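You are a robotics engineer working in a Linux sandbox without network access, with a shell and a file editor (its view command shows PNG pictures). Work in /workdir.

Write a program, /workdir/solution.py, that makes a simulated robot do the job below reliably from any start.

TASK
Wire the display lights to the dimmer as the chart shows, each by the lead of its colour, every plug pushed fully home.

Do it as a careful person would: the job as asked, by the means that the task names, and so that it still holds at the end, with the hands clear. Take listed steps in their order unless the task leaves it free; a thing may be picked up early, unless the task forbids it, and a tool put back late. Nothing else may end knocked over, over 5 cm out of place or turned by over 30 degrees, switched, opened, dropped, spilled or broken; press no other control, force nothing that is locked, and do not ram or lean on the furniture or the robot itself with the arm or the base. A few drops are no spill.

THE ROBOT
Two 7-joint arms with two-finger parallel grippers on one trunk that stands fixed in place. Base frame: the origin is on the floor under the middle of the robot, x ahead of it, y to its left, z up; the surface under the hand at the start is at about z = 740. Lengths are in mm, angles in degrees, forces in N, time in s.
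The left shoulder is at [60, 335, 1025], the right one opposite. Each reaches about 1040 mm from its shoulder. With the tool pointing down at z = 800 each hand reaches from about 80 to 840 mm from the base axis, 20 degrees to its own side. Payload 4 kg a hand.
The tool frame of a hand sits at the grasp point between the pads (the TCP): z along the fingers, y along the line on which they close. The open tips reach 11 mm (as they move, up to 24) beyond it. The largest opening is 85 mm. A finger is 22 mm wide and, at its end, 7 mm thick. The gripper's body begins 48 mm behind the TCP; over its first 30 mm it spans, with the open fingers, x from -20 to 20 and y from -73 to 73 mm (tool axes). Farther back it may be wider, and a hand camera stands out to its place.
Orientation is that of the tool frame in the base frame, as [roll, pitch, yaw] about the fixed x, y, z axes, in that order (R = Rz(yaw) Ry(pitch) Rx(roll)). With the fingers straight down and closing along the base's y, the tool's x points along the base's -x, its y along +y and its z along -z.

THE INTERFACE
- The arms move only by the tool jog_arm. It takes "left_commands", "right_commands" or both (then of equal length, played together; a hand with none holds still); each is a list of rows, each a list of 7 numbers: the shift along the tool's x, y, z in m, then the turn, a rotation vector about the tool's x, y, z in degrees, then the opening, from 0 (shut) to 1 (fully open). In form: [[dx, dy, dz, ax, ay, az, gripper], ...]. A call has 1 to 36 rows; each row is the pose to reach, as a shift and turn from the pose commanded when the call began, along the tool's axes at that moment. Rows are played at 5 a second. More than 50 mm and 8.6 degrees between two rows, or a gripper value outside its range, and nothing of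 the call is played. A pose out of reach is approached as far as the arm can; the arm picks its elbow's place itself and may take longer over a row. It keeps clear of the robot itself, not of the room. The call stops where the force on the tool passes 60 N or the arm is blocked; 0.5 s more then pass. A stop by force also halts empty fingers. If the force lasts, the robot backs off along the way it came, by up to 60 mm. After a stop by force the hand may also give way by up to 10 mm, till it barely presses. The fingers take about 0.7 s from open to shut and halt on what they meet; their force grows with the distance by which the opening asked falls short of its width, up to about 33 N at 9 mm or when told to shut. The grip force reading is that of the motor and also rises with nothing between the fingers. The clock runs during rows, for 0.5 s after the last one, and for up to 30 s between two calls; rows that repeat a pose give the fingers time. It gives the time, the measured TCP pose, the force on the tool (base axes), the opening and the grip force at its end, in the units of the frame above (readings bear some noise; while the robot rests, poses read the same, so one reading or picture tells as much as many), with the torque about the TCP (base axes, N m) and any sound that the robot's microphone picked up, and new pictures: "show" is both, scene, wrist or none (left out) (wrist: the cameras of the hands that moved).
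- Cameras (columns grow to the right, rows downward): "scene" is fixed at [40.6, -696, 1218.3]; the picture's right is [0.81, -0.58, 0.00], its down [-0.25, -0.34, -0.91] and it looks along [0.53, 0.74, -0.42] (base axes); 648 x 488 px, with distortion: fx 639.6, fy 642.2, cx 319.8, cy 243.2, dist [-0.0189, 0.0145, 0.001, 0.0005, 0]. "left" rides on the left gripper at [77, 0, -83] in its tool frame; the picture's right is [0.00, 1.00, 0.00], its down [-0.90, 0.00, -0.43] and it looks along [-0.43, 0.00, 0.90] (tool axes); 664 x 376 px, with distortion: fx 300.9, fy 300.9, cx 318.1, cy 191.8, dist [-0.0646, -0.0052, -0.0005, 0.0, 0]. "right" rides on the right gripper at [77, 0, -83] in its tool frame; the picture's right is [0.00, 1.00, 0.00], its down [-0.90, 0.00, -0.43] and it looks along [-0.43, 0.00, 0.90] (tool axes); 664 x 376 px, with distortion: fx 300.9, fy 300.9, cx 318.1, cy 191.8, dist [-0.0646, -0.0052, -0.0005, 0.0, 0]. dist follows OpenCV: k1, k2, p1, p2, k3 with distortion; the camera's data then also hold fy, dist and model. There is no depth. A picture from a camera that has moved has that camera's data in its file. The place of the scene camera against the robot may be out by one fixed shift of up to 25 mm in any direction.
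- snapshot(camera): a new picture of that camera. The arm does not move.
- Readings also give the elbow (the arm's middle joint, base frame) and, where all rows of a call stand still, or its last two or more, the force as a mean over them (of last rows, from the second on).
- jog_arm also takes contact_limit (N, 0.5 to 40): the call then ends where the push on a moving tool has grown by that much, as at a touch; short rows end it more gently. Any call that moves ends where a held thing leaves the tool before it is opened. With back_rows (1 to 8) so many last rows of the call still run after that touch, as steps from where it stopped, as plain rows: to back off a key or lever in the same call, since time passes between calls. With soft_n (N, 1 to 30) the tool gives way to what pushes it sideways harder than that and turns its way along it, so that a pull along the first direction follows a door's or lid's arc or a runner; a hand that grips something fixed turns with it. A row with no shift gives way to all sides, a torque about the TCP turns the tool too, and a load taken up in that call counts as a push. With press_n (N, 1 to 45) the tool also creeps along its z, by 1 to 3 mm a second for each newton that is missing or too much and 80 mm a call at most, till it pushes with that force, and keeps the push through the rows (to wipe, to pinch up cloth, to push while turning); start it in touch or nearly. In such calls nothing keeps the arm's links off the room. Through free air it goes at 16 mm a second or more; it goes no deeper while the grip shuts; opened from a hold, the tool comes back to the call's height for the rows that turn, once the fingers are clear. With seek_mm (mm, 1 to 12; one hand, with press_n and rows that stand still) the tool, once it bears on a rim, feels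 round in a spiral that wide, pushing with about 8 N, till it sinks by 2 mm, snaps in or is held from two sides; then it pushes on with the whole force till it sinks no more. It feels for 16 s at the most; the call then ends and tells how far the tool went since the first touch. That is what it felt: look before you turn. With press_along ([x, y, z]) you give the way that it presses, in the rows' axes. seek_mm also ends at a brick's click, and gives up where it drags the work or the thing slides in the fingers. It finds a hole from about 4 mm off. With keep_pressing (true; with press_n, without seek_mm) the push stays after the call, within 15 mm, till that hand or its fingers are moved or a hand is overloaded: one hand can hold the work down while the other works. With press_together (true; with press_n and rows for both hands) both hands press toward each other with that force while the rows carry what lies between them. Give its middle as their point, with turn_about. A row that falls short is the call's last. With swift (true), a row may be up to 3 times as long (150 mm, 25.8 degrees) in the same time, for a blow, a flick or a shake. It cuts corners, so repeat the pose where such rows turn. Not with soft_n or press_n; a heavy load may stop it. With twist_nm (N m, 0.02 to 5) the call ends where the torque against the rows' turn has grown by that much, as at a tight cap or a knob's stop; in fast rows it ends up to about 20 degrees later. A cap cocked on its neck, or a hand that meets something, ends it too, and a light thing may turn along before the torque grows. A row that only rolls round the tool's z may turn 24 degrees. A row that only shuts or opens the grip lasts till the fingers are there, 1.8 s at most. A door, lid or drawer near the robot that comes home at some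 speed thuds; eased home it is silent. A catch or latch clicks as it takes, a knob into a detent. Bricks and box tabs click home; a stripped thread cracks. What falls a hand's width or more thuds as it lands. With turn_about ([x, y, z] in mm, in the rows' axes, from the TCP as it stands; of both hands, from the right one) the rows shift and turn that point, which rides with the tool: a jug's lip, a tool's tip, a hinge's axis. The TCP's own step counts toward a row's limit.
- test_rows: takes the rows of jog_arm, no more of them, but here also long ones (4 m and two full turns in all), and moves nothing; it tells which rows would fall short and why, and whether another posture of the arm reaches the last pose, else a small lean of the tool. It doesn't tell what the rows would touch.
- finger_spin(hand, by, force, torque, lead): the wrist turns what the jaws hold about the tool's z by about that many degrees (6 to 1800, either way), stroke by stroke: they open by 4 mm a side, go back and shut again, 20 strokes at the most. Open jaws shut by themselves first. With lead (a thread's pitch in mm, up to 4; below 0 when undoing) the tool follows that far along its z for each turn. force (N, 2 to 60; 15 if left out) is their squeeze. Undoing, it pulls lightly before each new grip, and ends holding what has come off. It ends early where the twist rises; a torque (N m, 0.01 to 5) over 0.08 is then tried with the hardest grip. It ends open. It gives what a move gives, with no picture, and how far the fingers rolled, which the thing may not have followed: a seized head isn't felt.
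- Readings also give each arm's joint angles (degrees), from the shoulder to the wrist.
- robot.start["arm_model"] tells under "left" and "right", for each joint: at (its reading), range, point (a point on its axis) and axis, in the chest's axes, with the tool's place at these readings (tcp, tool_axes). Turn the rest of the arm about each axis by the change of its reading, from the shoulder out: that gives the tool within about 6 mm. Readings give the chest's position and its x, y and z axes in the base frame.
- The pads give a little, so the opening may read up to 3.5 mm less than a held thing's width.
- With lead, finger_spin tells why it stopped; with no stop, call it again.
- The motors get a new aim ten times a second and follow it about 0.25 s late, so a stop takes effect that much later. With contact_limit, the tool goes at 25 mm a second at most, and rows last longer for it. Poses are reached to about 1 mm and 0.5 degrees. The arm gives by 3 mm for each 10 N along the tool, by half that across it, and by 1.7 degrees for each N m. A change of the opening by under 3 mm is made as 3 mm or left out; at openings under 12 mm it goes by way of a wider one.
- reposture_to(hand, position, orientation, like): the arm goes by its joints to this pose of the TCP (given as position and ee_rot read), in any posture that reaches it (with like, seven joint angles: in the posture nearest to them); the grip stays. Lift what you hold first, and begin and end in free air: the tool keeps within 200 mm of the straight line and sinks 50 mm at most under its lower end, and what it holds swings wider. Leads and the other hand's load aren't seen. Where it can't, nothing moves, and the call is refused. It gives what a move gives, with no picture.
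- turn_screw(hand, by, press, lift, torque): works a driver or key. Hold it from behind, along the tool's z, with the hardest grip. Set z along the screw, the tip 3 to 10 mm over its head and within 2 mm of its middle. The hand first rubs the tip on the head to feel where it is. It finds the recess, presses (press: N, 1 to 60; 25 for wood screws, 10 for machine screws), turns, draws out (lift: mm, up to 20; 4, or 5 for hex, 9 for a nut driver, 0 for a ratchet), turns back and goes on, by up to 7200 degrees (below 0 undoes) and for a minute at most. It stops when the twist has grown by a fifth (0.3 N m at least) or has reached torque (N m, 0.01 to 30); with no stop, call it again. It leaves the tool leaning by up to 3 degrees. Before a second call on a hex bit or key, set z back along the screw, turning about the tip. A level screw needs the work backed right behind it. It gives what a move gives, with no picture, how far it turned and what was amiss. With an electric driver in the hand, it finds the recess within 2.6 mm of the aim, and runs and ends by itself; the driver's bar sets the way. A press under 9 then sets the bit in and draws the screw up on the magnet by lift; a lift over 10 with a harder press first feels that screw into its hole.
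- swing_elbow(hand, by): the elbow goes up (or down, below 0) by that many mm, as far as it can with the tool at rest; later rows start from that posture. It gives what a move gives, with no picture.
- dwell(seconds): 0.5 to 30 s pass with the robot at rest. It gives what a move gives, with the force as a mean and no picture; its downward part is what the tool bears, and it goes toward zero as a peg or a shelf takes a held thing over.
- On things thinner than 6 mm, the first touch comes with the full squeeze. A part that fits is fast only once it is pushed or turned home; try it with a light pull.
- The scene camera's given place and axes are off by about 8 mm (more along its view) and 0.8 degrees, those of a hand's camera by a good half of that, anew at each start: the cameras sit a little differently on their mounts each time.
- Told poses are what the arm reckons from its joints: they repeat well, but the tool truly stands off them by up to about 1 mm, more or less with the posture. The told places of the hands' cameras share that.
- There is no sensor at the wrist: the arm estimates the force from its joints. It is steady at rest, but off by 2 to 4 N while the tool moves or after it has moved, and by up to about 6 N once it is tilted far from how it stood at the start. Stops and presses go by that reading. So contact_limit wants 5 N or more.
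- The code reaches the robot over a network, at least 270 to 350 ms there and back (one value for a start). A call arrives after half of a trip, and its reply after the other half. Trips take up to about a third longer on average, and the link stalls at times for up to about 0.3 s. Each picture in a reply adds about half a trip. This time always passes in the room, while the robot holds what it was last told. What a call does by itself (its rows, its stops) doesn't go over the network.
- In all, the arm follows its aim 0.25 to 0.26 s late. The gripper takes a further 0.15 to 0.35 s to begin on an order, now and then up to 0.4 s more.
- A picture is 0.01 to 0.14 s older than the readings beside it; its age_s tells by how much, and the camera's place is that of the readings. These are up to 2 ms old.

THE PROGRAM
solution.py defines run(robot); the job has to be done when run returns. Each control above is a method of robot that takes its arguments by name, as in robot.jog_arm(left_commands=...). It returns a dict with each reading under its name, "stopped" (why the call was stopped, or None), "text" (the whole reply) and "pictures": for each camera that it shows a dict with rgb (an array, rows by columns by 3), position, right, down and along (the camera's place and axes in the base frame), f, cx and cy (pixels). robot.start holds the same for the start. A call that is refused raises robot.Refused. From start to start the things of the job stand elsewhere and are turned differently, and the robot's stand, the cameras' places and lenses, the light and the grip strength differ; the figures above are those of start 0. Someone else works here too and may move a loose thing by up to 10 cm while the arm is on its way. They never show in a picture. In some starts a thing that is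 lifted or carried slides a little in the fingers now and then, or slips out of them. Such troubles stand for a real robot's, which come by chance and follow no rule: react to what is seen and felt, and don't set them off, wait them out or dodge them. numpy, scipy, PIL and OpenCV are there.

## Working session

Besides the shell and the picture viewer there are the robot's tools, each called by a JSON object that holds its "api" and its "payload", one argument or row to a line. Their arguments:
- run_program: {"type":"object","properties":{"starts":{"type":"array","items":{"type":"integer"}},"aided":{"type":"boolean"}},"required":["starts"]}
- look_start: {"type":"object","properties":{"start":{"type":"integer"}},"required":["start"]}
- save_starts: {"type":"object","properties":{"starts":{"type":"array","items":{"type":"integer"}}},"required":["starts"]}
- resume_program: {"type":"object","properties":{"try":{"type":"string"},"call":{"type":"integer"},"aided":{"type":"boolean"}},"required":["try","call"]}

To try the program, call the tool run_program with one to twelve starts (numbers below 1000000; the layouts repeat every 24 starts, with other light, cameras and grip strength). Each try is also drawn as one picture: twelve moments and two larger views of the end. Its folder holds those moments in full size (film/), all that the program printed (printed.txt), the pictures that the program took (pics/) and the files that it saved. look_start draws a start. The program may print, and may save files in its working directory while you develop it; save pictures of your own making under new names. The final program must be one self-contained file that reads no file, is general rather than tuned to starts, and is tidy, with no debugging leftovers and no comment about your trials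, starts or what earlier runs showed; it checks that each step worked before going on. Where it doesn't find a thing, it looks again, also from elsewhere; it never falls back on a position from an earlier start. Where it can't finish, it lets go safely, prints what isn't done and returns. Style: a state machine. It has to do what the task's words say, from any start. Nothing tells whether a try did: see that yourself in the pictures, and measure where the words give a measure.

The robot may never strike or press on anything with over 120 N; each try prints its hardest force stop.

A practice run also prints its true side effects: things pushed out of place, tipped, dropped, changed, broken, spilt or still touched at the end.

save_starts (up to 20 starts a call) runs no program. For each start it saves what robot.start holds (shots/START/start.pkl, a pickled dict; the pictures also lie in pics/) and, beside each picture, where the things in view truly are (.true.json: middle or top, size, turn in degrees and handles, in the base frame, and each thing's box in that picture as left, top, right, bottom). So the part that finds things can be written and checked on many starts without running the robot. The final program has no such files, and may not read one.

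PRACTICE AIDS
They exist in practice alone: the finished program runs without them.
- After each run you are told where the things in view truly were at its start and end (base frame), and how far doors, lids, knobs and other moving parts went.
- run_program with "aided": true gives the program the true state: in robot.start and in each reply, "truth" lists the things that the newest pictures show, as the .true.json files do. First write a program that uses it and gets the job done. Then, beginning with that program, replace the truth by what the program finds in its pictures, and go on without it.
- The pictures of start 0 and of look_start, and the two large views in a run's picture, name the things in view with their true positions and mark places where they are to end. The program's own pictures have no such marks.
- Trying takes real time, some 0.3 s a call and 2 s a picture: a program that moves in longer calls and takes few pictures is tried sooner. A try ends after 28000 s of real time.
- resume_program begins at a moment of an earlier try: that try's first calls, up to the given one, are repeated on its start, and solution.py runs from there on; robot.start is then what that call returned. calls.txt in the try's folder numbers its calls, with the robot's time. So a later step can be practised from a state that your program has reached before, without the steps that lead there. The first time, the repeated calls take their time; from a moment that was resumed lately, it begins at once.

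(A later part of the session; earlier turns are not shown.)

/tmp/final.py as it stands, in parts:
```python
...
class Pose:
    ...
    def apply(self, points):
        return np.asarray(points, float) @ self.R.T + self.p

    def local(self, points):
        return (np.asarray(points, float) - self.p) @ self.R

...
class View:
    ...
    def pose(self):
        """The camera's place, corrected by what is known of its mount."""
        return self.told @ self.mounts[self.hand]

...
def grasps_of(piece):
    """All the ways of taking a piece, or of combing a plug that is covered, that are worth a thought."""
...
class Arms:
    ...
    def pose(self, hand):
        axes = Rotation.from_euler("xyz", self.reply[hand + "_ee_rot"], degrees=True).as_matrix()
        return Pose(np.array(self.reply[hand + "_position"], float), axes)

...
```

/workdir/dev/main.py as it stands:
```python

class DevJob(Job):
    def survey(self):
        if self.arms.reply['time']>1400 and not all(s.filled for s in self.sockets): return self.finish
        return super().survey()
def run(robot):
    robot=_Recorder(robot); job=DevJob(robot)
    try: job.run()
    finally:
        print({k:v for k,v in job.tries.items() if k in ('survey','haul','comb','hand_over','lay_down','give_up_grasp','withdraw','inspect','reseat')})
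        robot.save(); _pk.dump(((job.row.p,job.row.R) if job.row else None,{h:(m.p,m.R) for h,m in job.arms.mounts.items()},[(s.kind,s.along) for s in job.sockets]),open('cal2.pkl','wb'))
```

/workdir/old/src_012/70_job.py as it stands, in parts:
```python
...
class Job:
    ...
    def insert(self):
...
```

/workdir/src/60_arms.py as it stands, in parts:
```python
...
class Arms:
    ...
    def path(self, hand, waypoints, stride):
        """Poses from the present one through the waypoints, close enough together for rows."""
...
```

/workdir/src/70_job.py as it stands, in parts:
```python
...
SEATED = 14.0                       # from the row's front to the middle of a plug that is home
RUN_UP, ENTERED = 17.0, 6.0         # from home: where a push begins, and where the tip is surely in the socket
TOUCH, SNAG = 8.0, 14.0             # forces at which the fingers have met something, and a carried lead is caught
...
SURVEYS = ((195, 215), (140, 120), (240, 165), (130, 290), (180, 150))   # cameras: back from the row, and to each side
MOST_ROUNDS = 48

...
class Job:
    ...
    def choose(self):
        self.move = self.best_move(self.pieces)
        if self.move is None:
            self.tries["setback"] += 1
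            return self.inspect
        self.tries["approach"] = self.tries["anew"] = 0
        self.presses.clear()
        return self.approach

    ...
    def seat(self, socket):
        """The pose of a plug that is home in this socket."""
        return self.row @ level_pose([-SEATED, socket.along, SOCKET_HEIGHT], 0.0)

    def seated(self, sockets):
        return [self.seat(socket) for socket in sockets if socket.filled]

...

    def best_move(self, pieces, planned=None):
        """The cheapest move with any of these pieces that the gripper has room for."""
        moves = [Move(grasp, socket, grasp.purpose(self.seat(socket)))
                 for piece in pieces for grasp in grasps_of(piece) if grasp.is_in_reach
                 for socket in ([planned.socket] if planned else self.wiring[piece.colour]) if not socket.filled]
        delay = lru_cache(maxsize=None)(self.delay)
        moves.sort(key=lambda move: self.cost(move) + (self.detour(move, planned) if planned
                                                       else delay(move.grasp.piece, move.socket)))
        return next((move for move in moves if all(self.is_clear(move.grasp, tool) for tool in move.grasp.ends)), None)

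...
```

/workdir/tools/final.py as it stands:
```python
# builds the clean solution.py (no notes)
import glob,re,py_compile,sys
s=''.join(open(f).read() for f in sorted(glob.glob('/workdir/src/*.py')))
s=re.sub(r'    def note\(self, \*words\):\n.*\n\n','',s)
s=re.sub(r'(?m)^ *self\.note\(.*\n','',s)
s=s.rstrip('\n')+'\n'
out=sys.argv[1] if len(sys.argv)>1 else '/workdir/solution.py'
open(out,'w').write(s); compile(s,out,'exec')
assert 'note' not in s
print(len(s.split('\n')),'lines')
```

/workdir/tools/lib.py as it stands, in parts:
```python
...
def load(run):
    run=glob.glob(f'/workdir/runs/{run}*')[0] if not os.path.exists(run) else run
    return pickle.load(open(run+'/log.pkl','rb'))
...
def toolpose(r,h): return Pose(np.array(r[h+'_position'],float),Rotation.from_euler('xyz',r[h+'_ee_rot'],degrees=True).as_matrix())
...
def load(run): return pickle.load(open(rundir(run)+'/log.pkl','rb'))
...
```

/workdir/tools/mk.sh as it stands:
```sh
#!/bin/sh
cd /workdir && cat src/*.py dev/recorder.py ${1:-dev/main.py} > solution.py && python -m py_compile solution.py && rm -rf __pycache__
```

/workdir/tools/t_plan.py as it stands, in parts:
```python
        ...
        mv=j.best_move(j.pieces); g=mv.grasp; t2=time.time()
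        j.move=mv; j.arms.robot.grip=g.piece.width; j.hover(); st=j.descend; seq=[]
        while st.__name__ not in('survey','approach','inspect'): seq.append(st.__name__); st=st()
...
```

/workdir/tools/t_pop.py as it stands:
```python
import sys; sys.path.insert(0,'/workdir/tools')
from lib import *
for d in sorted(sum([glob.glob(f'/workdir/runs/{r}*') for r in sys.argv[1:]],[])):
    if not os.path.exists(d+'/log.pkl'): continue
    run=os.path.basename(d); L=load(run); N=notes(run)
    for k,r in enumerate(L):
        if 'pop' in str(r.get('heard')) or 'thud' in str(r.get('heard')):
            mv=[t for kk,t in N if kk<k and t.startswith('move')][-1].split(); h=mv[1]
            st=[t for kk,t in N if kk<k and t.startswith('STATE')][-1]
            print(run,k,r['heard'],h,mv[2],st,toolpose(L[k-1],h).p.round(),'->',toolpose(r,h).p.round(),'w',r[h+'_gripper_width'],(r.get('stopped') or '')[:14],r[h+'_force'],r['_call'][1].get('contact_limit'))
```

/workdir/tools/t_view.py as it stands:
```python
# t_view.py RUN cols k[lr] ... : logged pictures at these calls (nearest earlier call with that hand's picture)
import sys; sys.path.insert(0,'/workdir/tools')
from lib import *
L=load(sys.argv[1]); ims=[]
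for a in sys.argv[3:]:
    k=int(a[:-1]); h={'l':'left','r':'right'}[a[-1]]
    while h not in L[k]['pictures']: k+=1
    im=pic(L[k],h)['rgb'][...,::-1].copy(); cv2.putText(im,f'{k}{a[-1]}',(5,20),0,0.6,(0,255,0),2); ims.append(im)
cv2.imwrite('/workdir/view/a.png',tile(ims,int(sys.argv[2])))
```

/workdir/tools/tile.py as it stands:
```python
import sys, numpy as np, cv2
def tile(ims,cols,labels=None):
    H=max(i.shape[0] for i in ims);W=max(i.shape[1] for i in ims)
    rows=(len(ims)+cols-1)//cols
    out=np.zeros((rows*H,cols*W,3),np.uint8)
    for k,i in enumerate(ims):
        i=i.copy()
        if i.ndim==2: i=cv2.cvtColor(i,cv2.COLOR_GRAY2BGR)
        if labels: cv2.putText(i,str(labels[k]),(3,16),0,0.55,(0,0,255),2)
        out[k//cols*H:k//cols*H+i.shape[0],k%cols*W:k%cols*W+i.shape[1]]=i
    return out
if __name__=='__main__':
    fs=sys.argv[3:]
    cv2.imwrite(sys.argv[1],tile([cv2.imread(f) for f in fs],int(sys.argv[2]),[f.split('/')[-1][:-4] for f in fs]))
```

View /workdir/view/a.png

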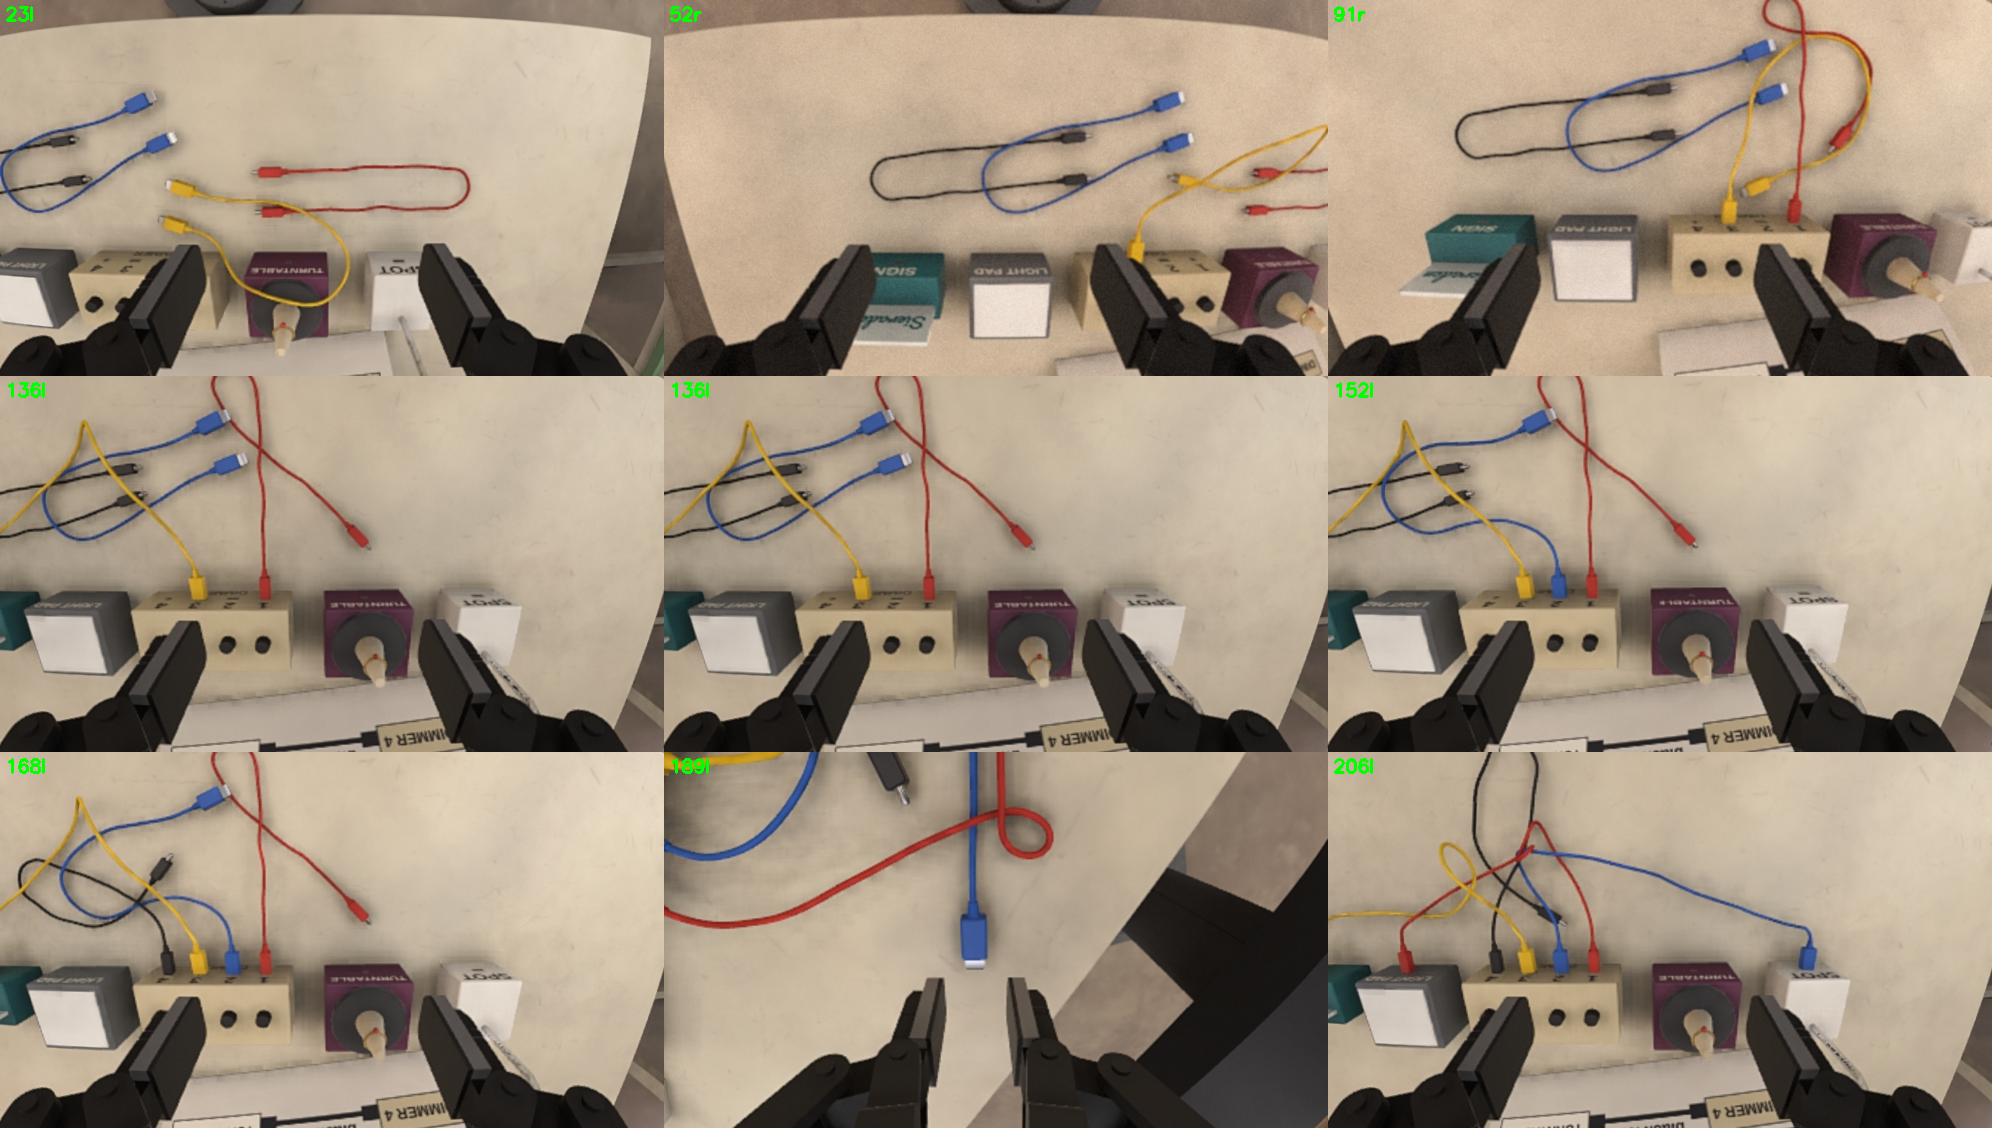

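```bash
cd /workdir; python - <<'E'
p='src/70_job.py'; s=open(p).read()
def rep(a,b):
    global s
    assert s.count(a)==1,a
    s=s.replace(a,b)
rep("RUN_UP, ENTERED = 17.0, 6.0 ","RUN_UP, ENTERED = 17.0, 4.0 ")
rep("MOST_ROUNDS = 48","MOST_ROUNDS = 72")
rep("""        self.presses.clear()
        return self.approach""","""        self.presses, self.doubtful = Counter(), {}
        return self.approach""")
rep("""                 for piece in pieces for grasp in grasps_of(piece) if grasp.is_in_reach
""","""                 for piece in pieces if not self.is_tied(piece) for grasp in grasps_of(piece) if grasp.is_in_reach
""")
rep('''    def best_move(self, pieces, planned=None):''','''    def is_tied(self, piece):
        """Whether this is a piece of cord that runs straight to a seated plug, which a pull on it would draw out."""
        ways = [piece.pose.local(seat.apply([-30.0, 0.0, 0.0])) for seat in self.seated(self.wiring[piece.colour])]
        return not piece.is_plug and any(abs(aside) < ahead < 60.0 for ahead, aside, _ in ways)

    def best_move(self, pieces, planned=None):''')
open(p,'w').write(s)
E
sed -i 's/>1400 and/>2400 and/' dev/main.py; tools/mk.sh; python tools/final.py /tmp/clean.py; awk 'length>120{print FILENAME": "FNR": "length}' /tmp/clean.py; cd tools; sed -i 's/j.hover(); st=j.descend; seq=\[\]/j.hover(); st=j.descend; seq=[]/' t_plan.py; cd ..; python tools/t_plan.py 031_start166:5,6 031_start148:5,6,7 2>&1 | cut -c1-220
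```

```text
1890 lines
/tmp/clean.py: 1236: 121
031_start166 110 1.1 0.5 {} left red [464. 133.] -93 arc 0.0 sh -4.0 0.0 lean 0.0 0.0 0.0 I  pin 0 0 INSERT 60 cost 0.00 ['grip', 'lift', 'carry']
031_start166 126 1.1 0.5 {} left blue [509. -66.] 24 arc 78.0 sh 0.0 0.0 lean 0.0 0.0 0.0 I ! pin 0 0 LAY 320 cost 6.71 ['grip', 'lift', 'lay_down']
031_start148 96 1.1 0.5 {'red': 1} right black [ 470. -146.] 94 arc 0.0 sh -4.0 0.0 lean 0.0 0.0 0.0 I  pin 0 0 INSERT -60 cost 0.00 ['grip', 'lift', 'carry']
031_start148 112 0.7 0.4 {} right black [ 470. -147.] 94 arc 0.0 sh -4.0 0.0 lean 0.0 0.0 0.0 I  pin 0 0 INSERT -60 cost 0.00 ['grip', 'lift', 'carry']
031_start148 128 0.8 0.4 {} left yellow [558.  13.] -72 arc 126.0 sh 0.0 0.0 lean 0.0 0.0 0.0 I ! pin 0 1 LAY -320 cost 7.41 ['grip', 'lift', 'lay_down']
```

```bash
cd /workdir; sed -n 1234,1238p /tmp/clean.py; grep -n "way\[1:\]" src/70_job.py
```

```text
EMPTY = 0.6                         # shut fingers that read less than this hold nothing
PUSHES = (28.0, 40.0)
LEVELLING = ((21.0, 45.0), (21.0, 20.0))       # the pitch and roll that a hand makes up for: at best, and with less room
HAULS = ((SNAG, ((0, 25), (0, 50), (0, 72), (60, 45), (62, 10))),     # force, and angles sideways and upward
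         (22.0, ((25, 20), (50, 25), (62, 35), (62, 10))))
659:            way[1:] = anchor.apply([[-280.0 + abs(aside) / 4, 0.3 * aside, 0.0], [-125.0, 0.0, 0.0], [-45.0, 0.0, 0.0]])
660:        line = np.concatenate([np.linspace(start, end, 20) for start, end in zip(way, way[1:])])
```

```bash
cd /workdir; sed -i 's/^LEVELLING = ((21.0, 45.0), (21.0, 20.0))       # the pitch and roll that a hand makes up for: at best, and with less room/LEVELLING = ((21.0, 45.0), (21.0, 20.0))    # the pitch and roll that a hand makes up for: at best, and with less room/' src/70_job.py; python tools/final.py /tmp/clean.py; awk 'length>120{print FILENAME": "FNR": "length}' /tmp/clean.py; tools/mk.sh
```

```text
1890 lines
```

{"api": "run_program", "payload": {
  "starts": [168,169,170,171,172,173,174,175,176,177,178,183],
  "aided": true
}}

```text
start 168: the program ran to its end; ended at 678 s after 192 calls; force stops 0; side effects: none; picture: runs/032_start168/film.png
truly, at the start (base frame, mm): red lead middle [337.0, 130.0, 743.0]; red plug middle [349.0, -14.0, 746.0], turned -165.0 degrees; red plug middle [399.0, 0.0, 746.0], turned -165.0 degrees; blue lead middle [486.0, -126.0, 743.0]; blue plug middle [441.0, 6.0, 746.0], turned 18.0 degrees; blue plug middle [491.0, 22.0, 746.0], turned 18.0 degrees; yellow lead middle [456.0, 229.0, 743.0]; yellow plug middle [441.0, 85.0, 746.0], turned -176.0 degrees; yellow plug middle [493.0, 89.0, 746.0], turned -176.0 degrees; black lead middle [342.0, -224.0, 743.0]; black plug middle [305.0, -84.0, 746.0], turned 5.0 degrees; black plug middle [357.0, -80.0, 746.0], turned 5.0 degrees; wiring chart middle [826.0, 102.0, 873.0], turned -82.0 degrees
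truly, at the end (base frame, mm): red lead middle [426.0, -29.0, 757.0]; red plug middle [546.0, -180.0, 770.0], turned -91.0 degrees; red plug middle [546.0, 60.0, 770.0], turned -89.0 degrees; blue lead middle [432.0, 156.0, 752.0]; blue plug middle [546.0, 320.0, 770.0], turned -89.0 degrees; blue plug middle [546.0, 20.0, 770.0], turned -89.0 degrees; yellow lead middle [450.0, -130.0, 754.0]; yellow plug middle [546.0, -320.0, 770.0], turned -90.0 degrees; yellow plug middle [546.0, -20.0, 770.0], turned -91.0 degrees; black lead middle [419.0, 42.0, 752.0]; black plug middle [546.0, 180.0, 771.0], turned -90.0 degrees; black plug middle [546.0, -60.0, 770.0], turned -90.0 degrees
{'survey': 10, 'withdraw': 1, 'lay_down': 1, 'inspect': 1}

start 169: the program ran to its end; ended at 999 s after 302 calls; force stops 0; side effects: none; picture: runs/032_start169/film.png
truly, at the start (base frame, mm): red lead middle [438.0, 207.0, 743.0]; red plug middle [456.0, 63.0, 746.0], turned -163.0 degrees; red plug middle [506.0, 79.0, 746.0], turned -163.0 degrees; blue lead middle [546.0, -288.0, 743.0]; blue plug middle [549.0, -142.0, 746.0], turned -14.0 degrees; blue plug middle [599.0, -155.0, 746.0], turned -14.0 degrees; yellow lead middle [528.0, 190.0, 743.0]; yellow plug middle [572.0, 52.0, 746.0], turned -152.0 degrees; yellow plug middle [618.0, 76.0, 746.0], turned -152.0 degrees; black lead middle [458.0, -371.0, 743.0]; black plug middle [455.0, -224.0, 746.0], turned -8.0 degrees; black plug middle [504.0, -237.0, 746.0], turned -17.0 degrees
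truly, at the end (base frame, mm): red lead middle [519.0, -50.0, 749.0]; red plug middle [646.0, -180.0, 770.0], turned -90.0 degrees; red plug middle [645.0, 60.0, 770.0], turned -90.0 degrees; blue lead middle [566.0, 109.0, 759.0]; blue plug middle [645.0, 318.0, 770.0], turned -86.0 degrees; blue plug middle [645.0, 18.0, 770.0], turned -86.0 degrees; yellow lead middle [575.0, -117.0, 755.0]; yellow plug middle [646.0, -320.0, 770.0], turned -91.0 degrees; yellow plug middle [646.0, -20.0, 770.0], turned -91.0 degrees; black lead middle [520.0, 66.0, 751.0]; black plug middle [646.0, 180.0, 770.0], turned -90.0 degrees; black plug middle [646.0, -60.0, 770.0], turned -91.0 degrees
{'survey': 16, 'lay_down': 6, 'give_up_grasp': 1, 'comb': 2, 'inspect': 1}

start 170: the program ran to its end; ended at 712 s after 200 calls; force stops 0; side effects: none; picture: runs/032_start170/film.png
truly, at the start (base frame, mm): red lead middle [299.0, 303.0, 742.0]; red plug middle [324.0, 161.0, 746.0], turned -159.0 degrees; red plug middle [373.0, 179.0, 746.0], turned -159.0 degrees; blue lead middle [456.0, -70.0, 743.0]; blue plug middle [416.0, 69.0, 746.0], turned 6.0 degrees; blue plug middle [468.0, 74.0, 746.0], turned 6.0 degrees; yellow lead middle [526.0, 367.0, 743.0]; yellow plug middle [479.0, 231.0, 746.0], turned 171.0 degrees; yellow plug middle [530.0, 223.0, 746.0], turned 171.0 degrees; black lead middle [420.0, -226.0, 743.0]; black plug middle [348.0, -100.0, 746.0], turned 19.0 degrees; black plug middle [397.0, -83.0, 746.0], turned 19.0 degrees; wiring chart middle [790.0, 167.0, 873.0], turned -87.0 degrees
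truly, at the end (base frame, mm): red lead middle [431.0, 21.0, 756.0]; red plug middle [546.0, -130.0, 770.0], turned -90.0 degrees; red plug middle [545.0, 109.0, 770.0], turned -89.0 degrees; blue lead middle [430.0, 207.0, 752.0]; blue plug middle [546.0, 369.0, 770.0], turned -89.0 degrees; blue plug middle [546.0, 70.0, 770.0], turned -91.0 degrees; yellow lead middle [493.0, -55.0, 771.0]; yellow plug middle [545.0, 30.0, 770.0], turned -90.0 degrees; yellow plug middle [545.0, -269.0, 770.0], turned -94.0 degrees; black lead middle [436.0, 109.0, 755.0]; black plug middle [546.0, -10.0, 770.0], turned -91.0 degrees; black plug middle [546.0, 230.0, 770.0], turned -89.0 degrees
{'survey': 11, 'comb': 1, 'lay_down': 1, 'haul': 1, 'inspect': 1}

start 171: the program ran to its end; ended at 1042 s after 281 calls; force stops 0; side effects: none; picture: runs/032_start171/film.png
truly, at the start (base frame, mm): red lead middle [608.0, 409.0, 743.0]; red plug middle [552.0, 275.0, 746.0], turned 167.0 degrees; red plug middle [603.0, 264.0, 746.0], turned 167.0 degrees; blue lead middle [641.0, -24.0, 743.0]; blue plug middle [560.0, 89.0, 746.0], turned 34.0 degrees; blue plug middle [603.0, 119.0, 746.0], turned 34.0 degrees; yellow lead middle [663.0, 322.0, 743.0]; yellow plug middle [614.0, 187.0, 746.0], turned 169.0 degrees; yellow plug middle [665.0, 177.0, 746.0], turned 169.0 degrees; black lead middle [423.0, -77.0, 738.0]; black plug middle [490.0, 51.0, 746.0], turned -38.0 degrees; black plug middle [531.0, 19.0, 746.0], turned -38.0 degrees
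truly, at the end (base frame, mm): red lead middle [571.0, 33.0, 751.0]; red plug middle [696.0, -80.0, 770.0], turned -90.0 degrees; red plug middle [696.0, 159.0, 770.0], turned -89.0 degrees; blue lead middle [600.0, 227.0, 754.0]; blue plug middle [696.0, 119.0, 770.0], turned -90.0 degrees; blue plug middle [696.0, 420.0, 770.0], turned -90.0 degrees; yellow lead middle [597.0, -30.0, 752.0]; yellow plug middle [696.0, -220.0, 770.0], turned -90.0 degrees; yellow plug middle [696.0, 80.0, 770.0], turned -90.0 degrees; black lead middle [570.0, 163.0, 751.0]; black plug middle [696.0, 279.0, 770.0], turned -89.0 degrees; black plug middle [696.0, 40.0, 770.0], turned -90.0 degrees
{'survey': 14, 'lay_down': 4, 'comb': 3, 'give_up_grasp': 1, 'inspect': 1}

start 172: the program ran to its end; ended at 2414 s after 936 calls; force stops 0; side effects: dl red lead a on the floor; dl red lead b on the floor; picture: runs/032_start172/film.png
truly, at the start (base frame, mm): red lead middle [413.0, 56.0, 743.0]; red plug middle [449.0, -84.0, 746.0], turned -155.0 degrees; red plug middle [496.0, -62.0, 746.0], turned -155.0 degrees; blue lead middle [610.0, -187.0, 743.0]; blue plug middle [573.0, -48.0, 746.0], turned 5.0 degrees; blue plug middle [625.0, -44.0, 746.0], turned 5.0 degrees; yellow lead middle [546.0, 162.0, 743.0]; yellow plug middle [573.0, 20.0, 746.0], turned -159.0 degrees; yellow plug middle [622.0, 39.0, 746.0], turned -159.0 degrees; black lead middle [457.0, -292.0, 743.0]; black plug middle [418.0, -153.0, 746.0], turned 5.0 degrees; black plug middle [470.0, -148.0, 746.0], turned 5.0 degrees
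truly, at the end (base frame, mm): red lead middle [298.0, 154.0, 3.0]; red plug middle [136.0, 212.0, 6.0], turned 46.0 degrees; blue lead middle [535.0, 103.0, 752.0]; blue plug middle [646.0, 270.0, 770.0], turned -90.0 degrees; blue plug middle [646.0, -30.0, 770.0], turned -90.0 degrees; yellow lead middle [573.0, -230.0, 775.0]; yellow plug middle [646.0, -370.0, 770.0], turned -90.0 degrees; yellow plug middle [646.0, -70.0, 770.0], turned -90.0 degrees; black lead middle [518.0, 5.0, 751.0]; black plug middle [646.0, 130.0, 770.0], turned -90.0 degrees; black plug middle [646.0, -110.0, 770.0], turned -90.0 degrees
Not done: the red lead is not plugged into the dimmer.
Not done: the red lead is not plugged into its light.
{'survey': 62, 'lay_down': 6, 'comb': 1, 'hand_over': 1, 'inspect': 47, 'reseat': 2}

start 173: the program ran to its end; ended at 674 s after 190 calls; force stops 0; side effects: none; picture: runs/032_start173/film.png
truly, at the start (base frame, mm): red lead middle [378.0, 291.0, 743.0]; red plug middle [365.0, 146.0, 746.0], turned -175.0 degrees; red plug middle [417.0, 151.0, 746.0], turned -175.0 degrees; blue lead middle [491.0, -174.0, 743.0]; blue plug middle [464.0, -31.0, 746.0], turned 1.0 degrees; blue plug middle [516.0, -33.0, 746.0], turned 1.0 degrees; yellow lead middle [523.0, 201.0, 743.0]; yellow plug middle [443.0, 81.0, 746.0], turned 157.0 degrees; yellow plug middle [491.0, 60.0, 746.0], turned 157.0 degrees; black lead middle [532.0, -259.0, 743.0]; black plug middle [501.0, -117.0, 746.0], turned 0.0 degrees; black plug middle [553.0, -117.0, 746.0], turned 2.0 degrees
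truly, at the end (base frame, mm): red lead middle [470.0, -13.0, 750.0]; red plug middle [596.0, -130.0, 770.0], turned -91.0 degrees; red plug middle [596.0, 110.0, 770.0], turned -89.0 degrees; blue lead middle [484.0, 199.0, 753.0]; blue plug middle [596.0, 369.0, 770.0], turned -89.0 degrees; blue plug middle [596.0, 70.0, 769.0], turned -90.0 degrees; yellow lead middle [508.0, -70.0, 755.0]; yellow plug middle [596.0, -270.0, 770.0], turned -90.0 degrees; yellow plug middle [596.0, 30.0, 770.0], turned -91.0 degrees; black lead middle [503.0, 88.0, 762.0]; black plug middle [596.0, 230.0, 770.0], turned -90.0 degrees; black plug middle [596.0, -10.0, 770.0], turned -91.0 degrees
{'survey': 10, 'comb': 1, 'lay_down': 1, 'inspect': 1}

start 174: the program ran to its end; ended at 697 s after 187 calls; force stops 0; side effects: none; picture: runs/032_start174/film.png
truly, at the start (base frame, mm): red lead middle [601.0, 351.0, 743.0]; red plug middle [604.0, 206.0, 746.0], turned -168.0 degrees; red plug middle [655.0, 216.0, 746.0], turned -168.0 degrees; blue lead middle [658.0, -236.0, 743.0]; blue plug middle [595.0, -111.0, 746.0], turned 20.0 degrees; blue plug middle [643.0, -88.0, 746.0], turned 15.0 degrees; yellow lead middle [661.0, 235.0, 743.0]; yellow plug middle [614.0, 102.0, 746.0], turned 166.0 degrees; yellow plug middle [664.0, 90.0, 746.0], turned 166.0 degrees; black lead middle [590.0, -275.0, 743.0]; black plug middle [497.0, -163.0, 746.0], turned 31.0 degrees; black plug middle [543.0, -138.0, 746.0], turned 29.0 degrees
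truly, at the end (base frame, mm): red lead middle [600.0, 14.0, 760.0]; red plug middle [696.0, -130.0, 770.0], turned -91.0 degrees; red plug middle [696.0, 110.0, 770.0], turned -91.0 degrees; blue lead middle [603.0, 174.0, 752.0]; blue plug middle [696.0, 369.0, 770.0], turned -90.0 degrees; blue plug middle [695.0, 68.0, 770.0], turned -86.0 degrees; yellow lead middle [595.0, -81.0, 752.0]; yellow plug middle [696.0, -270.0, 770.0], turned -91.0 degrees; yellow plug middle [696.0, 30.0, 769.0], turned -90.0 degrees; black lead middle [568.0, 103.0, 750.0]; black plug middle [696.0, 230.0, 770.0], turned -90.0 degrees; black plug middle [696.0, -10.0, 770.0], turned -90.0 degrees
{'survey': 10, 'lay_down': 1, 'inspect': 1}

start 175: the program ran to its end; ended at 649 s after 179 calls; force stops 0; side effects: none; picture: runs/032_start175/film.png
truly, at the start (base frame, mm): red lead middle [434.0, 156.0, 740.0]; red plug middle [497.0, 25.0, 746.0], turned -144.0 degrees; red plug middle [539.0, 56.0, 746.0], turned -144.0 degrees; blue lead middle [554.0, -249.0, 743.0]; blue plug middle [598.0, -112.0, 746.0], turned -28.0 degrees; blue plug middle [644.0, -136.0, 746.0], turned -28.0 degrees; yellow lead middle [628.0, 265.0, 743.0]; yellow plug middle [598.0, 124.0, 746.0], turned 178.0 degrees; yellow plug middle [649.0, 122.0, 746.0], turned 178.0 degrees; black lead middle [629.0, -171.0, 744.0]; black plug middle [570.0, -43.0, 746.0], turned 15.0 degrees; black plug middle [620.0, -29.0, 746.0], turned 15.0 degrees
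truly, at the end (base frame, mm): red lead middle [567.0, -60.0, 756.0]; red plug middle [696.0, -180.0, 770.0], turned -90.0 degrees; red plug middle [696.0, 60.0, 770.0], turned -90.0 degrees; blue lead middle [604.0, 126.0, 751.0]; blue plug middle [696.0, 319.0, 770.0], turned -90.0 degrees; blue plug middle [696.0, 20.0, 770.0], turned -89.0 degrees; yellow lead middle [626.0, -124.0, 771.0]; yellow plug middle [695.0, -319.0, 770.0], turned -94.0 degrees; yellow plug middle [696.0, -20.0, 769.0], turned -92.0 degrees; black lead middle [582.0, 18.0, 752.0]; black plug middle [696.0, 179.0, 770.0], turned -89.0 degrees; black plug middle [696.0, -60.0, 770.0], turned -90.0 degrees
{'survey': 10, 'comb': 1, 'lay_down': 1, 'inspect': 1}

start 176: the program ran to its end; ended at 819 s after 242 calls; force stops 0; side effects: none; picture: runs/032_start176/film.png
truly, at the start (base frame, mm): red lead middle [377.0, 200.0, 743.0]; red plug middle [311.0, 71.0, 746.0], turned 163.0 degrees; red plug middle [361.0, 56.0, 746.0], turned 163.0 degrees; blue lead middle [469.0, -63.0, 746.0]; blue plug middle [443.0, 82.0, 746.0], turned -13.0 degrees; blue plug middle [494.0, 71.0, 746.0], turned -13.0 degrees; yellow lead middle [504.0, 289.0, 743.0]; yellow plug middle [460.0, 151.0, 746.0], turned 173.0 degrees; yellow plug middle [512.0, 144.0, 746.0], turned 173.0 degrees; black lead middle [482.0, -133.0, 743.0]; black plug middle [393.0, -19.0, 746.0], turned 28.0 degrees; black plug middle [439.0, 5.0, 746.0], turned 28.0 degrees; wiring chart middle [831.0, 73.0, 873.0], turned -84.0 degrees
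truly, at the end (base frame, mm): red lead middle [421.0, -5.0, 750.0]; red plug middle [546.0, -130.0, 770.0], turned -90.0 degrees; red plug middle [546.0, 110.0, 770.0], turned -89.0 degrees; blue lead middle [437.0, 192.0, 753.0]; blue plug middle [546.0, 369.0, 770.0], turned -89.0 degrees; blue plug middle [546.0, 70.0, 769.0], turned -90.0 degrees; yellow lead middle [460.0, -72.0, 757.0]; yellow plug middle [546.0, -270.0, 770.0], turned -90.0 degrees; yellow plug middle [546.0, 30.0, 770.0], turned -91.0 degrees; black lead middle [452.0, 73.0, 760.0]; black plug middle [546.0, -10.0, 770.0], turned -90.0 degrees; black plug middle [546.0, 229.0, 770.0], turned -89.0 degrees
{'survey': 14, 'lay_down': 4, 'give_up_grasp': 1, 'comb': 1, 'inspect': 1}

start 177: the program ran to its end; ended at 884 s after 265 calls; force stops 0; side effects: none; picture: runs/032_start177/film.png
truly, at the start (base frame, mm): red lead middle [440.0, 154.0, 742.0]; red plug middle [479.0, 15.0, 746.0], turned -154.0 degrees; red plug middle [526.0, 38.0, 746.0], turned -154.0 degrees; blue lead middle [649.0, -160.0, 743.0]; blue plug middle [573.0, -43.0, 746.0], turned 32.0 degrees; blue plug middle [617.0, -16.0, 746.0], turned 32.0 degrees; yellow lead middle [606.0, 245.0, 743.0]; yellow plug middle [565.0, 106.0, 746.0], turned 174.0 degrees; yellow plug middle [616.0, 100.0, 746.0], turned 174.0 degrees; black lead middle [519.0, -211.0, 743.0]; black plug middle [458.0, -80.0, 746.0], turned 15.0 degrees; black plug middle [508.0, -66.0, 746.0], turned 15.0 degrees
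truly, at the end (base frame, mm): red lead middle [574.0, -100.0, 760.0]; red plug middle [696.0, 9.0, 770.0], turned -89.0 degrees; red plug middle [696.0, -230.0, 770.0], turned -90.0 degrees; blue lead middle [583.0, 96.0, 753.0]; blue plug middle [696.0, 270.0, 769.0], turned -90.0 degrees; blue plug middle [696.0, -30.0, 770.0], turned -90.0 degrees; yellow lead middle [615.0, -166.0, 755.0]; yellow plug middle [696.0, -370.0, 770.0], turned -90.0 degrees; yellow plug middle [696.0, -70.0, 770.0], turned -92.0 degrees; black lead middle [590.0, -22.0, 756.0]; black plug middle [696.0, 130.0, 770.0], turned -90.0 degrees; black plug middle [696.0, -110.0, 770.0], turned -89.0 degrees
{'survey': 17, 'lay_down': 2, 'give_up_grasp': 1, 'inspect': 3, 'reseat': 3}

start 178: the program ran to its end; ended at 636 s after 178 calls; force stops 0; side effects: none; picture: runs/032_start178/film.png
truly, at the start (base frame, mm): red lead middle [501.0, 102.0, 743.0]; red plug middle [415.0, -14.0, 746.0], turned 155.0 degrees; red plug middle [462.0, -37.0, 746.0], turned 154.0 degrees; blue lead middle [500.0, -395.0, 743.0]; blue plug middle [485.0, -251.0, 746.0], turned -4.0 degrees; blue plug middle [537.0, -255.0, 746.0], turned -4.0 degrees; yellow lead middle [465.0, 150.0, 744.0]; yellow plug middle [524.0, 17.0, 746.0], turned -148.0 degrees; yellow plug middle [565.0, 47.0, 746.0], turned -143.0 degrees; black lead middle [383.0, -334.0, 743.0]; black plug middle [351.0, -193.0, 746.0], turned 3.0 degrees; black plug middle [403.0, -191.0, 746.0], turned 3.0 degrees
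truly, at the end (base frame, mm): red lead middle [474.0, -134.0, 752.0]; red plug middle [596.0, -280.0, 770.0], turned 120.0 degrees; red plug middle [596.0, -40.0, 770.0], turned -90.0 degrees; blue lead middle [505.0, 20.0, 753.0]; blue plug middle [595.0, 218.0, 770.0], turned -86.0 degrees; blue plug middle [596.0, -81.0, 770.0], turned -89.0 degrees; yellow lead middle [491.0, -248.0, 755.0]; yellow plug middle [596.0, -120.0, 770.0], turned -90.0 degrees; yellow plug middle [596.0, -420.0, 770.0], turned -91.0 degrees; black lead middle [473.0, -65.0, 749.0]; black plug middle [596.0, 79.0, 770.0], turned -89.0 degrees; black plug middle [596.0, -160.0, 770.0], turned -90.0 degrees
{'survey': 10, 'lay_down': 1, 'inspect': 1}

start 183: the program ran to its end; ended at 994 s after 296 calls; force stops 0; side effects: none; picture: runs/032_start183/film.png
truly, at the start (base frame, mm): red lead middle [522.0, 351.0, 743.0]; red plug middle [499.0, 208.0, 746.0], turned -179.0 degrees; red plug middle [551.0, 210.0, 746.0], turned -179.0 degrees; blue lead middle [489.0, -66.0, 744.0]; blue plug middle [414.0, 55.0, 746.0], turned 22.0 degrees; blue plug middle [462.0, 74.0, 746.0], turned 22.0 degrees; yellow lead middle [587.0, 211.0, 773.0]; yellow plug middle [520.0, 97.0, 746.0], turned 161.0 degrees; yellow plug middle [569.0, 79.0, 746.0], turned 161.0 degrees; black lead middle [498.0, -193.0, 743.0]; black plug middle [456.0, -54.0, 746.0], turned 6.0 degrees; black plug middle [508.0, -49.0, 746.0], turned 6.0 degrees; wiring chart middle [862.0, 169.0, 873.0], turned -82.0 degrees
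truly, at the end (base frame, mm): red lead middle [505.0, 20.0, 756.0]; red plug middle [595.0, -130.0, 771.0], turned -89.0 degrees; red plug middle [596.0, 110.0, 770.0], turned -90.0 degrees; blue lead middle [500.0, 178.0, 754.0]; blue plug middle [596.0, 369.0, 770.0], turned -88.0 degrees; blue plug middle [596.0, 70.0, 770.0], turned -90.0 degrees; yellow lead middle [574.0, -153.0, 771.0]; yellow plug middle [596.0, -270.0, 770.0], turned -91.0 degrees; yellow plug middle [596.0, 29.0, 770.0], turned -89.0 degrees; black lead middle [470.0, 109.0, 757.0]; black plug middle [596.0, 230.0, 770.0], turned -90.0 degrees; black plug middle [596.0, -10.0, 770.0], turned -91.0 degrees
{'survey': 17, 'lay_down': 5, 'comb': 2, 'give_up_grasp': 1, 'hand_over': 1, 'inspect': 2, 'reseat': 1}
```

```bash
cd /workdir; grep -E "^[0-9]+ (plugs|move|buried|place|grip )" runs/032_start172/notes.txt | awk '$1<=150' | cut -c1-190 | sed 's/ arc 0.0 shift//; s/lean.*pin/pin/'; python tools/t_pop.py 032 | cut -c1-170
```

```text
23 buried {} 2
23 plugs red 449,-82,-64 0.82 red 495,-61,-65 0.79 blu 625,-44,96 0.86! blu 573,-47,95 0.83! yel 623,37,-71 0.81! yel 575,19,-71 0.80! bla 418,-151,93 0.88 bla 470,-146,94 0.86
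23 move left blue [625. -44.] 96 -4.0 pin 0 trod 0 for LAY 20
27 grip -4.0 pin 0 trod 0 for LAY short 0.2
29 place [598.  -5. 746.] 96
37 buried {} 2
37 plugs red 449,-82,-65 0.83 red 495,-61,-65 0.78 blu 572,-47,90 0.84! blu 596,-4,97 0.83! yel 621,38,-69 0.81! yel 572,24,-73 0.79! bla 418,-150,93 0.89 bla 470,-146,93 0.86
37 move left blue [597.  -5.] 97 -4.0 pin 0 trod 0 for INSERT 20
43 grip -4.0 pin 0 trod 0 for INSERT short 0.3
52 buried {} 2
52 plugs red 449,-81,-64 0.82 red 496,-61,-65 0.79 blu 573,-21,41 0.87! yel 623,37,-73 0.81! yel 570,24,-70 0.78! bla 418,-151,93 0.88 bla 470,-146,93 0.86
52 move left yellow [624.  38.] -73 -4.0 pin 0 trod 0 for LAY -20
56 grip -4.0 pin 0 trod 0 for LAY short -0.8
58 place [598.  69. 746.] -68
66 buried {} 2
66 plugs red 448,-81,-63 0.83 red 495,-61,-65 0.80 blu 573,-21,41 0.87! yel 598,66,-75 0.81! yel 561,26,-70 0.81! bla 418,-151,93 0.89 bla 469,-146,93 0.86
66 move left yellow [599.  67.] -76 -4.0 pin 0 trod 0 for INSERT -20
72 grip -4.0 pin 0 trod 0 for INSERT short -0.8
81 buried {} 2
81 plugs red 449,-82,-64 0.82 red 495,-61,-63 0.80 blu 574,-24,35 0.70! yel 582,4,12 0.82! bla 418,-150,93 0.88 bla 469,-146,93 0.84
81 move left blue [574. -24.] 36 -4.0 pin 7 trod 96 for INSERT 320
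83 move left blue [545. -45.] 39 arc 36.0 shift 0.0 pin 0 trod 0 for LAY 320
86 grip arc 36.0 shift 0.0 pin 0 trod 0 for LAY short -0.4
88 place [540. 130. 746.] -61
97 buried {'red': 1, 'yellow': 1} 4
97 plugs red 478,-34,-81 0.83 blu 535,104,-16 0.80 yel 601,-44,-37 0.78! bla 470,-147,91 0.92 bla 419,-151,92 0.92
97 move left blue [535. 105.] -17 -4.0 pin 0 trod 0 for INSERT 320
104 grip -4.0 pin 0 trod 0 for INSERT short -0.3
114 buried {} 4
114 plugs yel 598,-55,-40 0.90! bla 418,-152,92 0.91 bla 469,-146,93 0.90
114 move right black [ 470. -147.] 93 -4.0 pin 0 trod 0 for INSERT -60
121 grip -4.0 pin 0 trod 0 for INSERT short 0.2
131 buried {} 4
131 plugs yel 598,-55,-41 0.89! bla 417,-148,77 0.90
131 move right yellow [599. -55.] -42 -4.0 pin 0 trod 62 for INSERT -319
138 grip -4.0 pin 0 trod 78 for INSERT short -0.1
144 place [ 520. -190.  746.] -18
032_start172 94 thud left blue STATE release [523. 161. 836.] -> [523. 162. 891.] w 70.7  [-0.7, -0.7, -2.2] 8.0
032_start172 107 thud, thud left blue STATE carry [516. 110. 846.] -> [550. 269. 844.] w 16.0  [-2.2, 0.9, 0.8] 14.0
```

```bash
cd /workdir; python tools/t_view.py 032_start172 3 23l 81l 81r 83l 97l 97r 98l 114l 114r; python - <<'E'
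import sys; sys.path.insert(0,'/workdir/tools')
from lib import *
L=load('032_start172')
for k in range(81,110):
    r=L[k]; T=r.get('truth'); T=T['things'] if isinstance(T,dict) else T
    print(k,toolpose(r,'left').p.round(),r['left_gripper_width'],r.get('heard') or '',[(t['name'][:8],[round(c) for c in t['centre']]) for t in T if 'red' in t['name']])
E
```

```text
81 [ 528.  164. 1016.] 85.1  [('red lead', [411, 55, 743]), ('red plug', [449, -84, 746]), ('red plug', [496, -63, 746])]
82 [ 528.  164. 1016.] 85.1  [('red lead', [411, 55, 743]), ('red plug', [449, -84, 746]), ('red plug', [496, -63, 746])]
83 [571. -26. 839.] 25.9  [('red lead', [411, 55, 743]), ('red plug', [449, -84, 746]), ('red plug', [496, -63, 746])]
84 [544. -46. 836.] 16.0  [('red lead', [411, 55, 743]), ('red plug', [449, -84, 746]), ('red plug', [496, -63, 746])]
85 [545. -46. 788.] 16.0  [('red lead', [411, 55, 743]), ('red plug', [449, -84, 746]), ('red plug', [496, -63, 746])]
86 [544. -45. 765.] 16.0  [('red lead', [411, 55, 743]), ('red plug', [449, -84, 746]), ('red plug', [496, -63, 746])]
87 [544. -45. 766.] 2.9  [('red lead', [411, 55, 743]), ('red plug', [449, -84, 746]), ('red plug', [496, -63, 746])]
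88 [517. -68. 797.] 2.9  [('red lead', [410, 55, 743]), ('red plug', [449, -84, 746]), ('red plug', [485, -67, 746])]
89 [523. 162. 797.] 2.9  [('red lead', [395, 72, 742]), ('red plug', [372, -92, 746]), ('red plug', [478, -35, 746])]
90 [522. 161. 766.] 2.9  [('red lead', [395, 72, 742]), ('red plug', [372, -92, 746]), ('red plug', [478, -35, 746])]
91 [522. 161. 766.] 70.7  [('red lead', [395, 72, 742]), ('red plug', [372, -92, 746]), ('red plug', [478, -35, 746])]
92 [522. 161. 791.] 70.7  [('red lead', [395, 72, 742]), ('red plug', [372, -92, 746]), ('red plug', [478, -35, 746])]
93 [523. 161. 836.] 70.7  [('red lead', [395, 72, 742]), ('red plug', [372, -92, 746]), ('red plug', [478, -35, 746])]
94 [523. 162. 891.] 70.7 thud [('red lead', [395, 72, 742]), ('red plug', [372, -92, 746]), ('red plug', [478, -35, 746])]
95 [522. 161. 965.] 70.7  [('red lead', [395, 72, 742]), ('red plug', [372, -92, 746]), ('red plug', [478, -35, 746])]
96 [ 528.  165. 1016.] 85.1  [('red lead', [395, 72, 742]), ('red plug', [372, -92, 746]), ('red plug', [478, -35, 746])]
97 [ 582.   69. 1016.] 85.1  [('red lead', [395, 72, 742]), ('red plug', [372, -92, 746]), ('red plug', [478, -35, 746])]
98 [ 582.   69. 1016.] 85.1  [('red lead', [395, 72, 742]), ('red plug', [372, -92, 746]), ('red plug', [478, -35, 746])]
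99 [531. 105. 836.] 25.6  [('red lead', [395, 72, 742]), ('red plug', [372, -92, 746]), ('red plug', [478, -35, 746])]
100 [562. 211. 836.] 25.6  [('red lead', [395, 72, 742]), ('red plug', [372, -92, 746]), ('red plug', [478, -35, 746])]
101 [499.  -1. 836.] 25.6  [('red lead', [395, 72, 742]), ('red plug', [372, -92, 746]), ('red plug', [478, -35, 746])]
102 [531. 106. 835.] 25.6  [('red lead', [395, 72, 742]), ('red plug', [372, -92, 746]), ('red plug', [478, -35, 746])]
103 [531. 106. 788.] 25.6  [('red lead', [395, 72, 742]), ('red plug', [372, -92, 746]), ('red plug', [478, -35, 746])]
104 [531. 106. 765.] 25.6  [('red lead', [395, 72, 742]), ('red plug', [372, -92, 746]), ('red plug', [478, -35, 746])]
105 [531. 106. 766.] 16.0  [('red lead', [395, 72, 742]), ('red plug', [372, -92, 746]), ('red plug', [478, -35, 746])]
106 [516. 110. 846.] 16.0  [('red lead', [395, 72, 742]), ('red plug', [372, -92, 746]), ('red plug', [478, -35, 746])]
107 [550. 269. 844.] 16.0 thud, thud [('red lead', [298, 154, 3]), ('red plug', [351, 330, 6]), ('red plug', [136, 212, 6])]
108 [623. 270. 790.] 16.0  [('red lead', [298, 154, 3]), ('red plug', [351, 330, 6]), ('red plug', [136, 212, 6])]
109 [624. 269. 790.] 16.0  [('red lead', [298, 154, 3]), ('red plug', [351, 330, 6]), ('red plug', [136, 212, 6])]
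```

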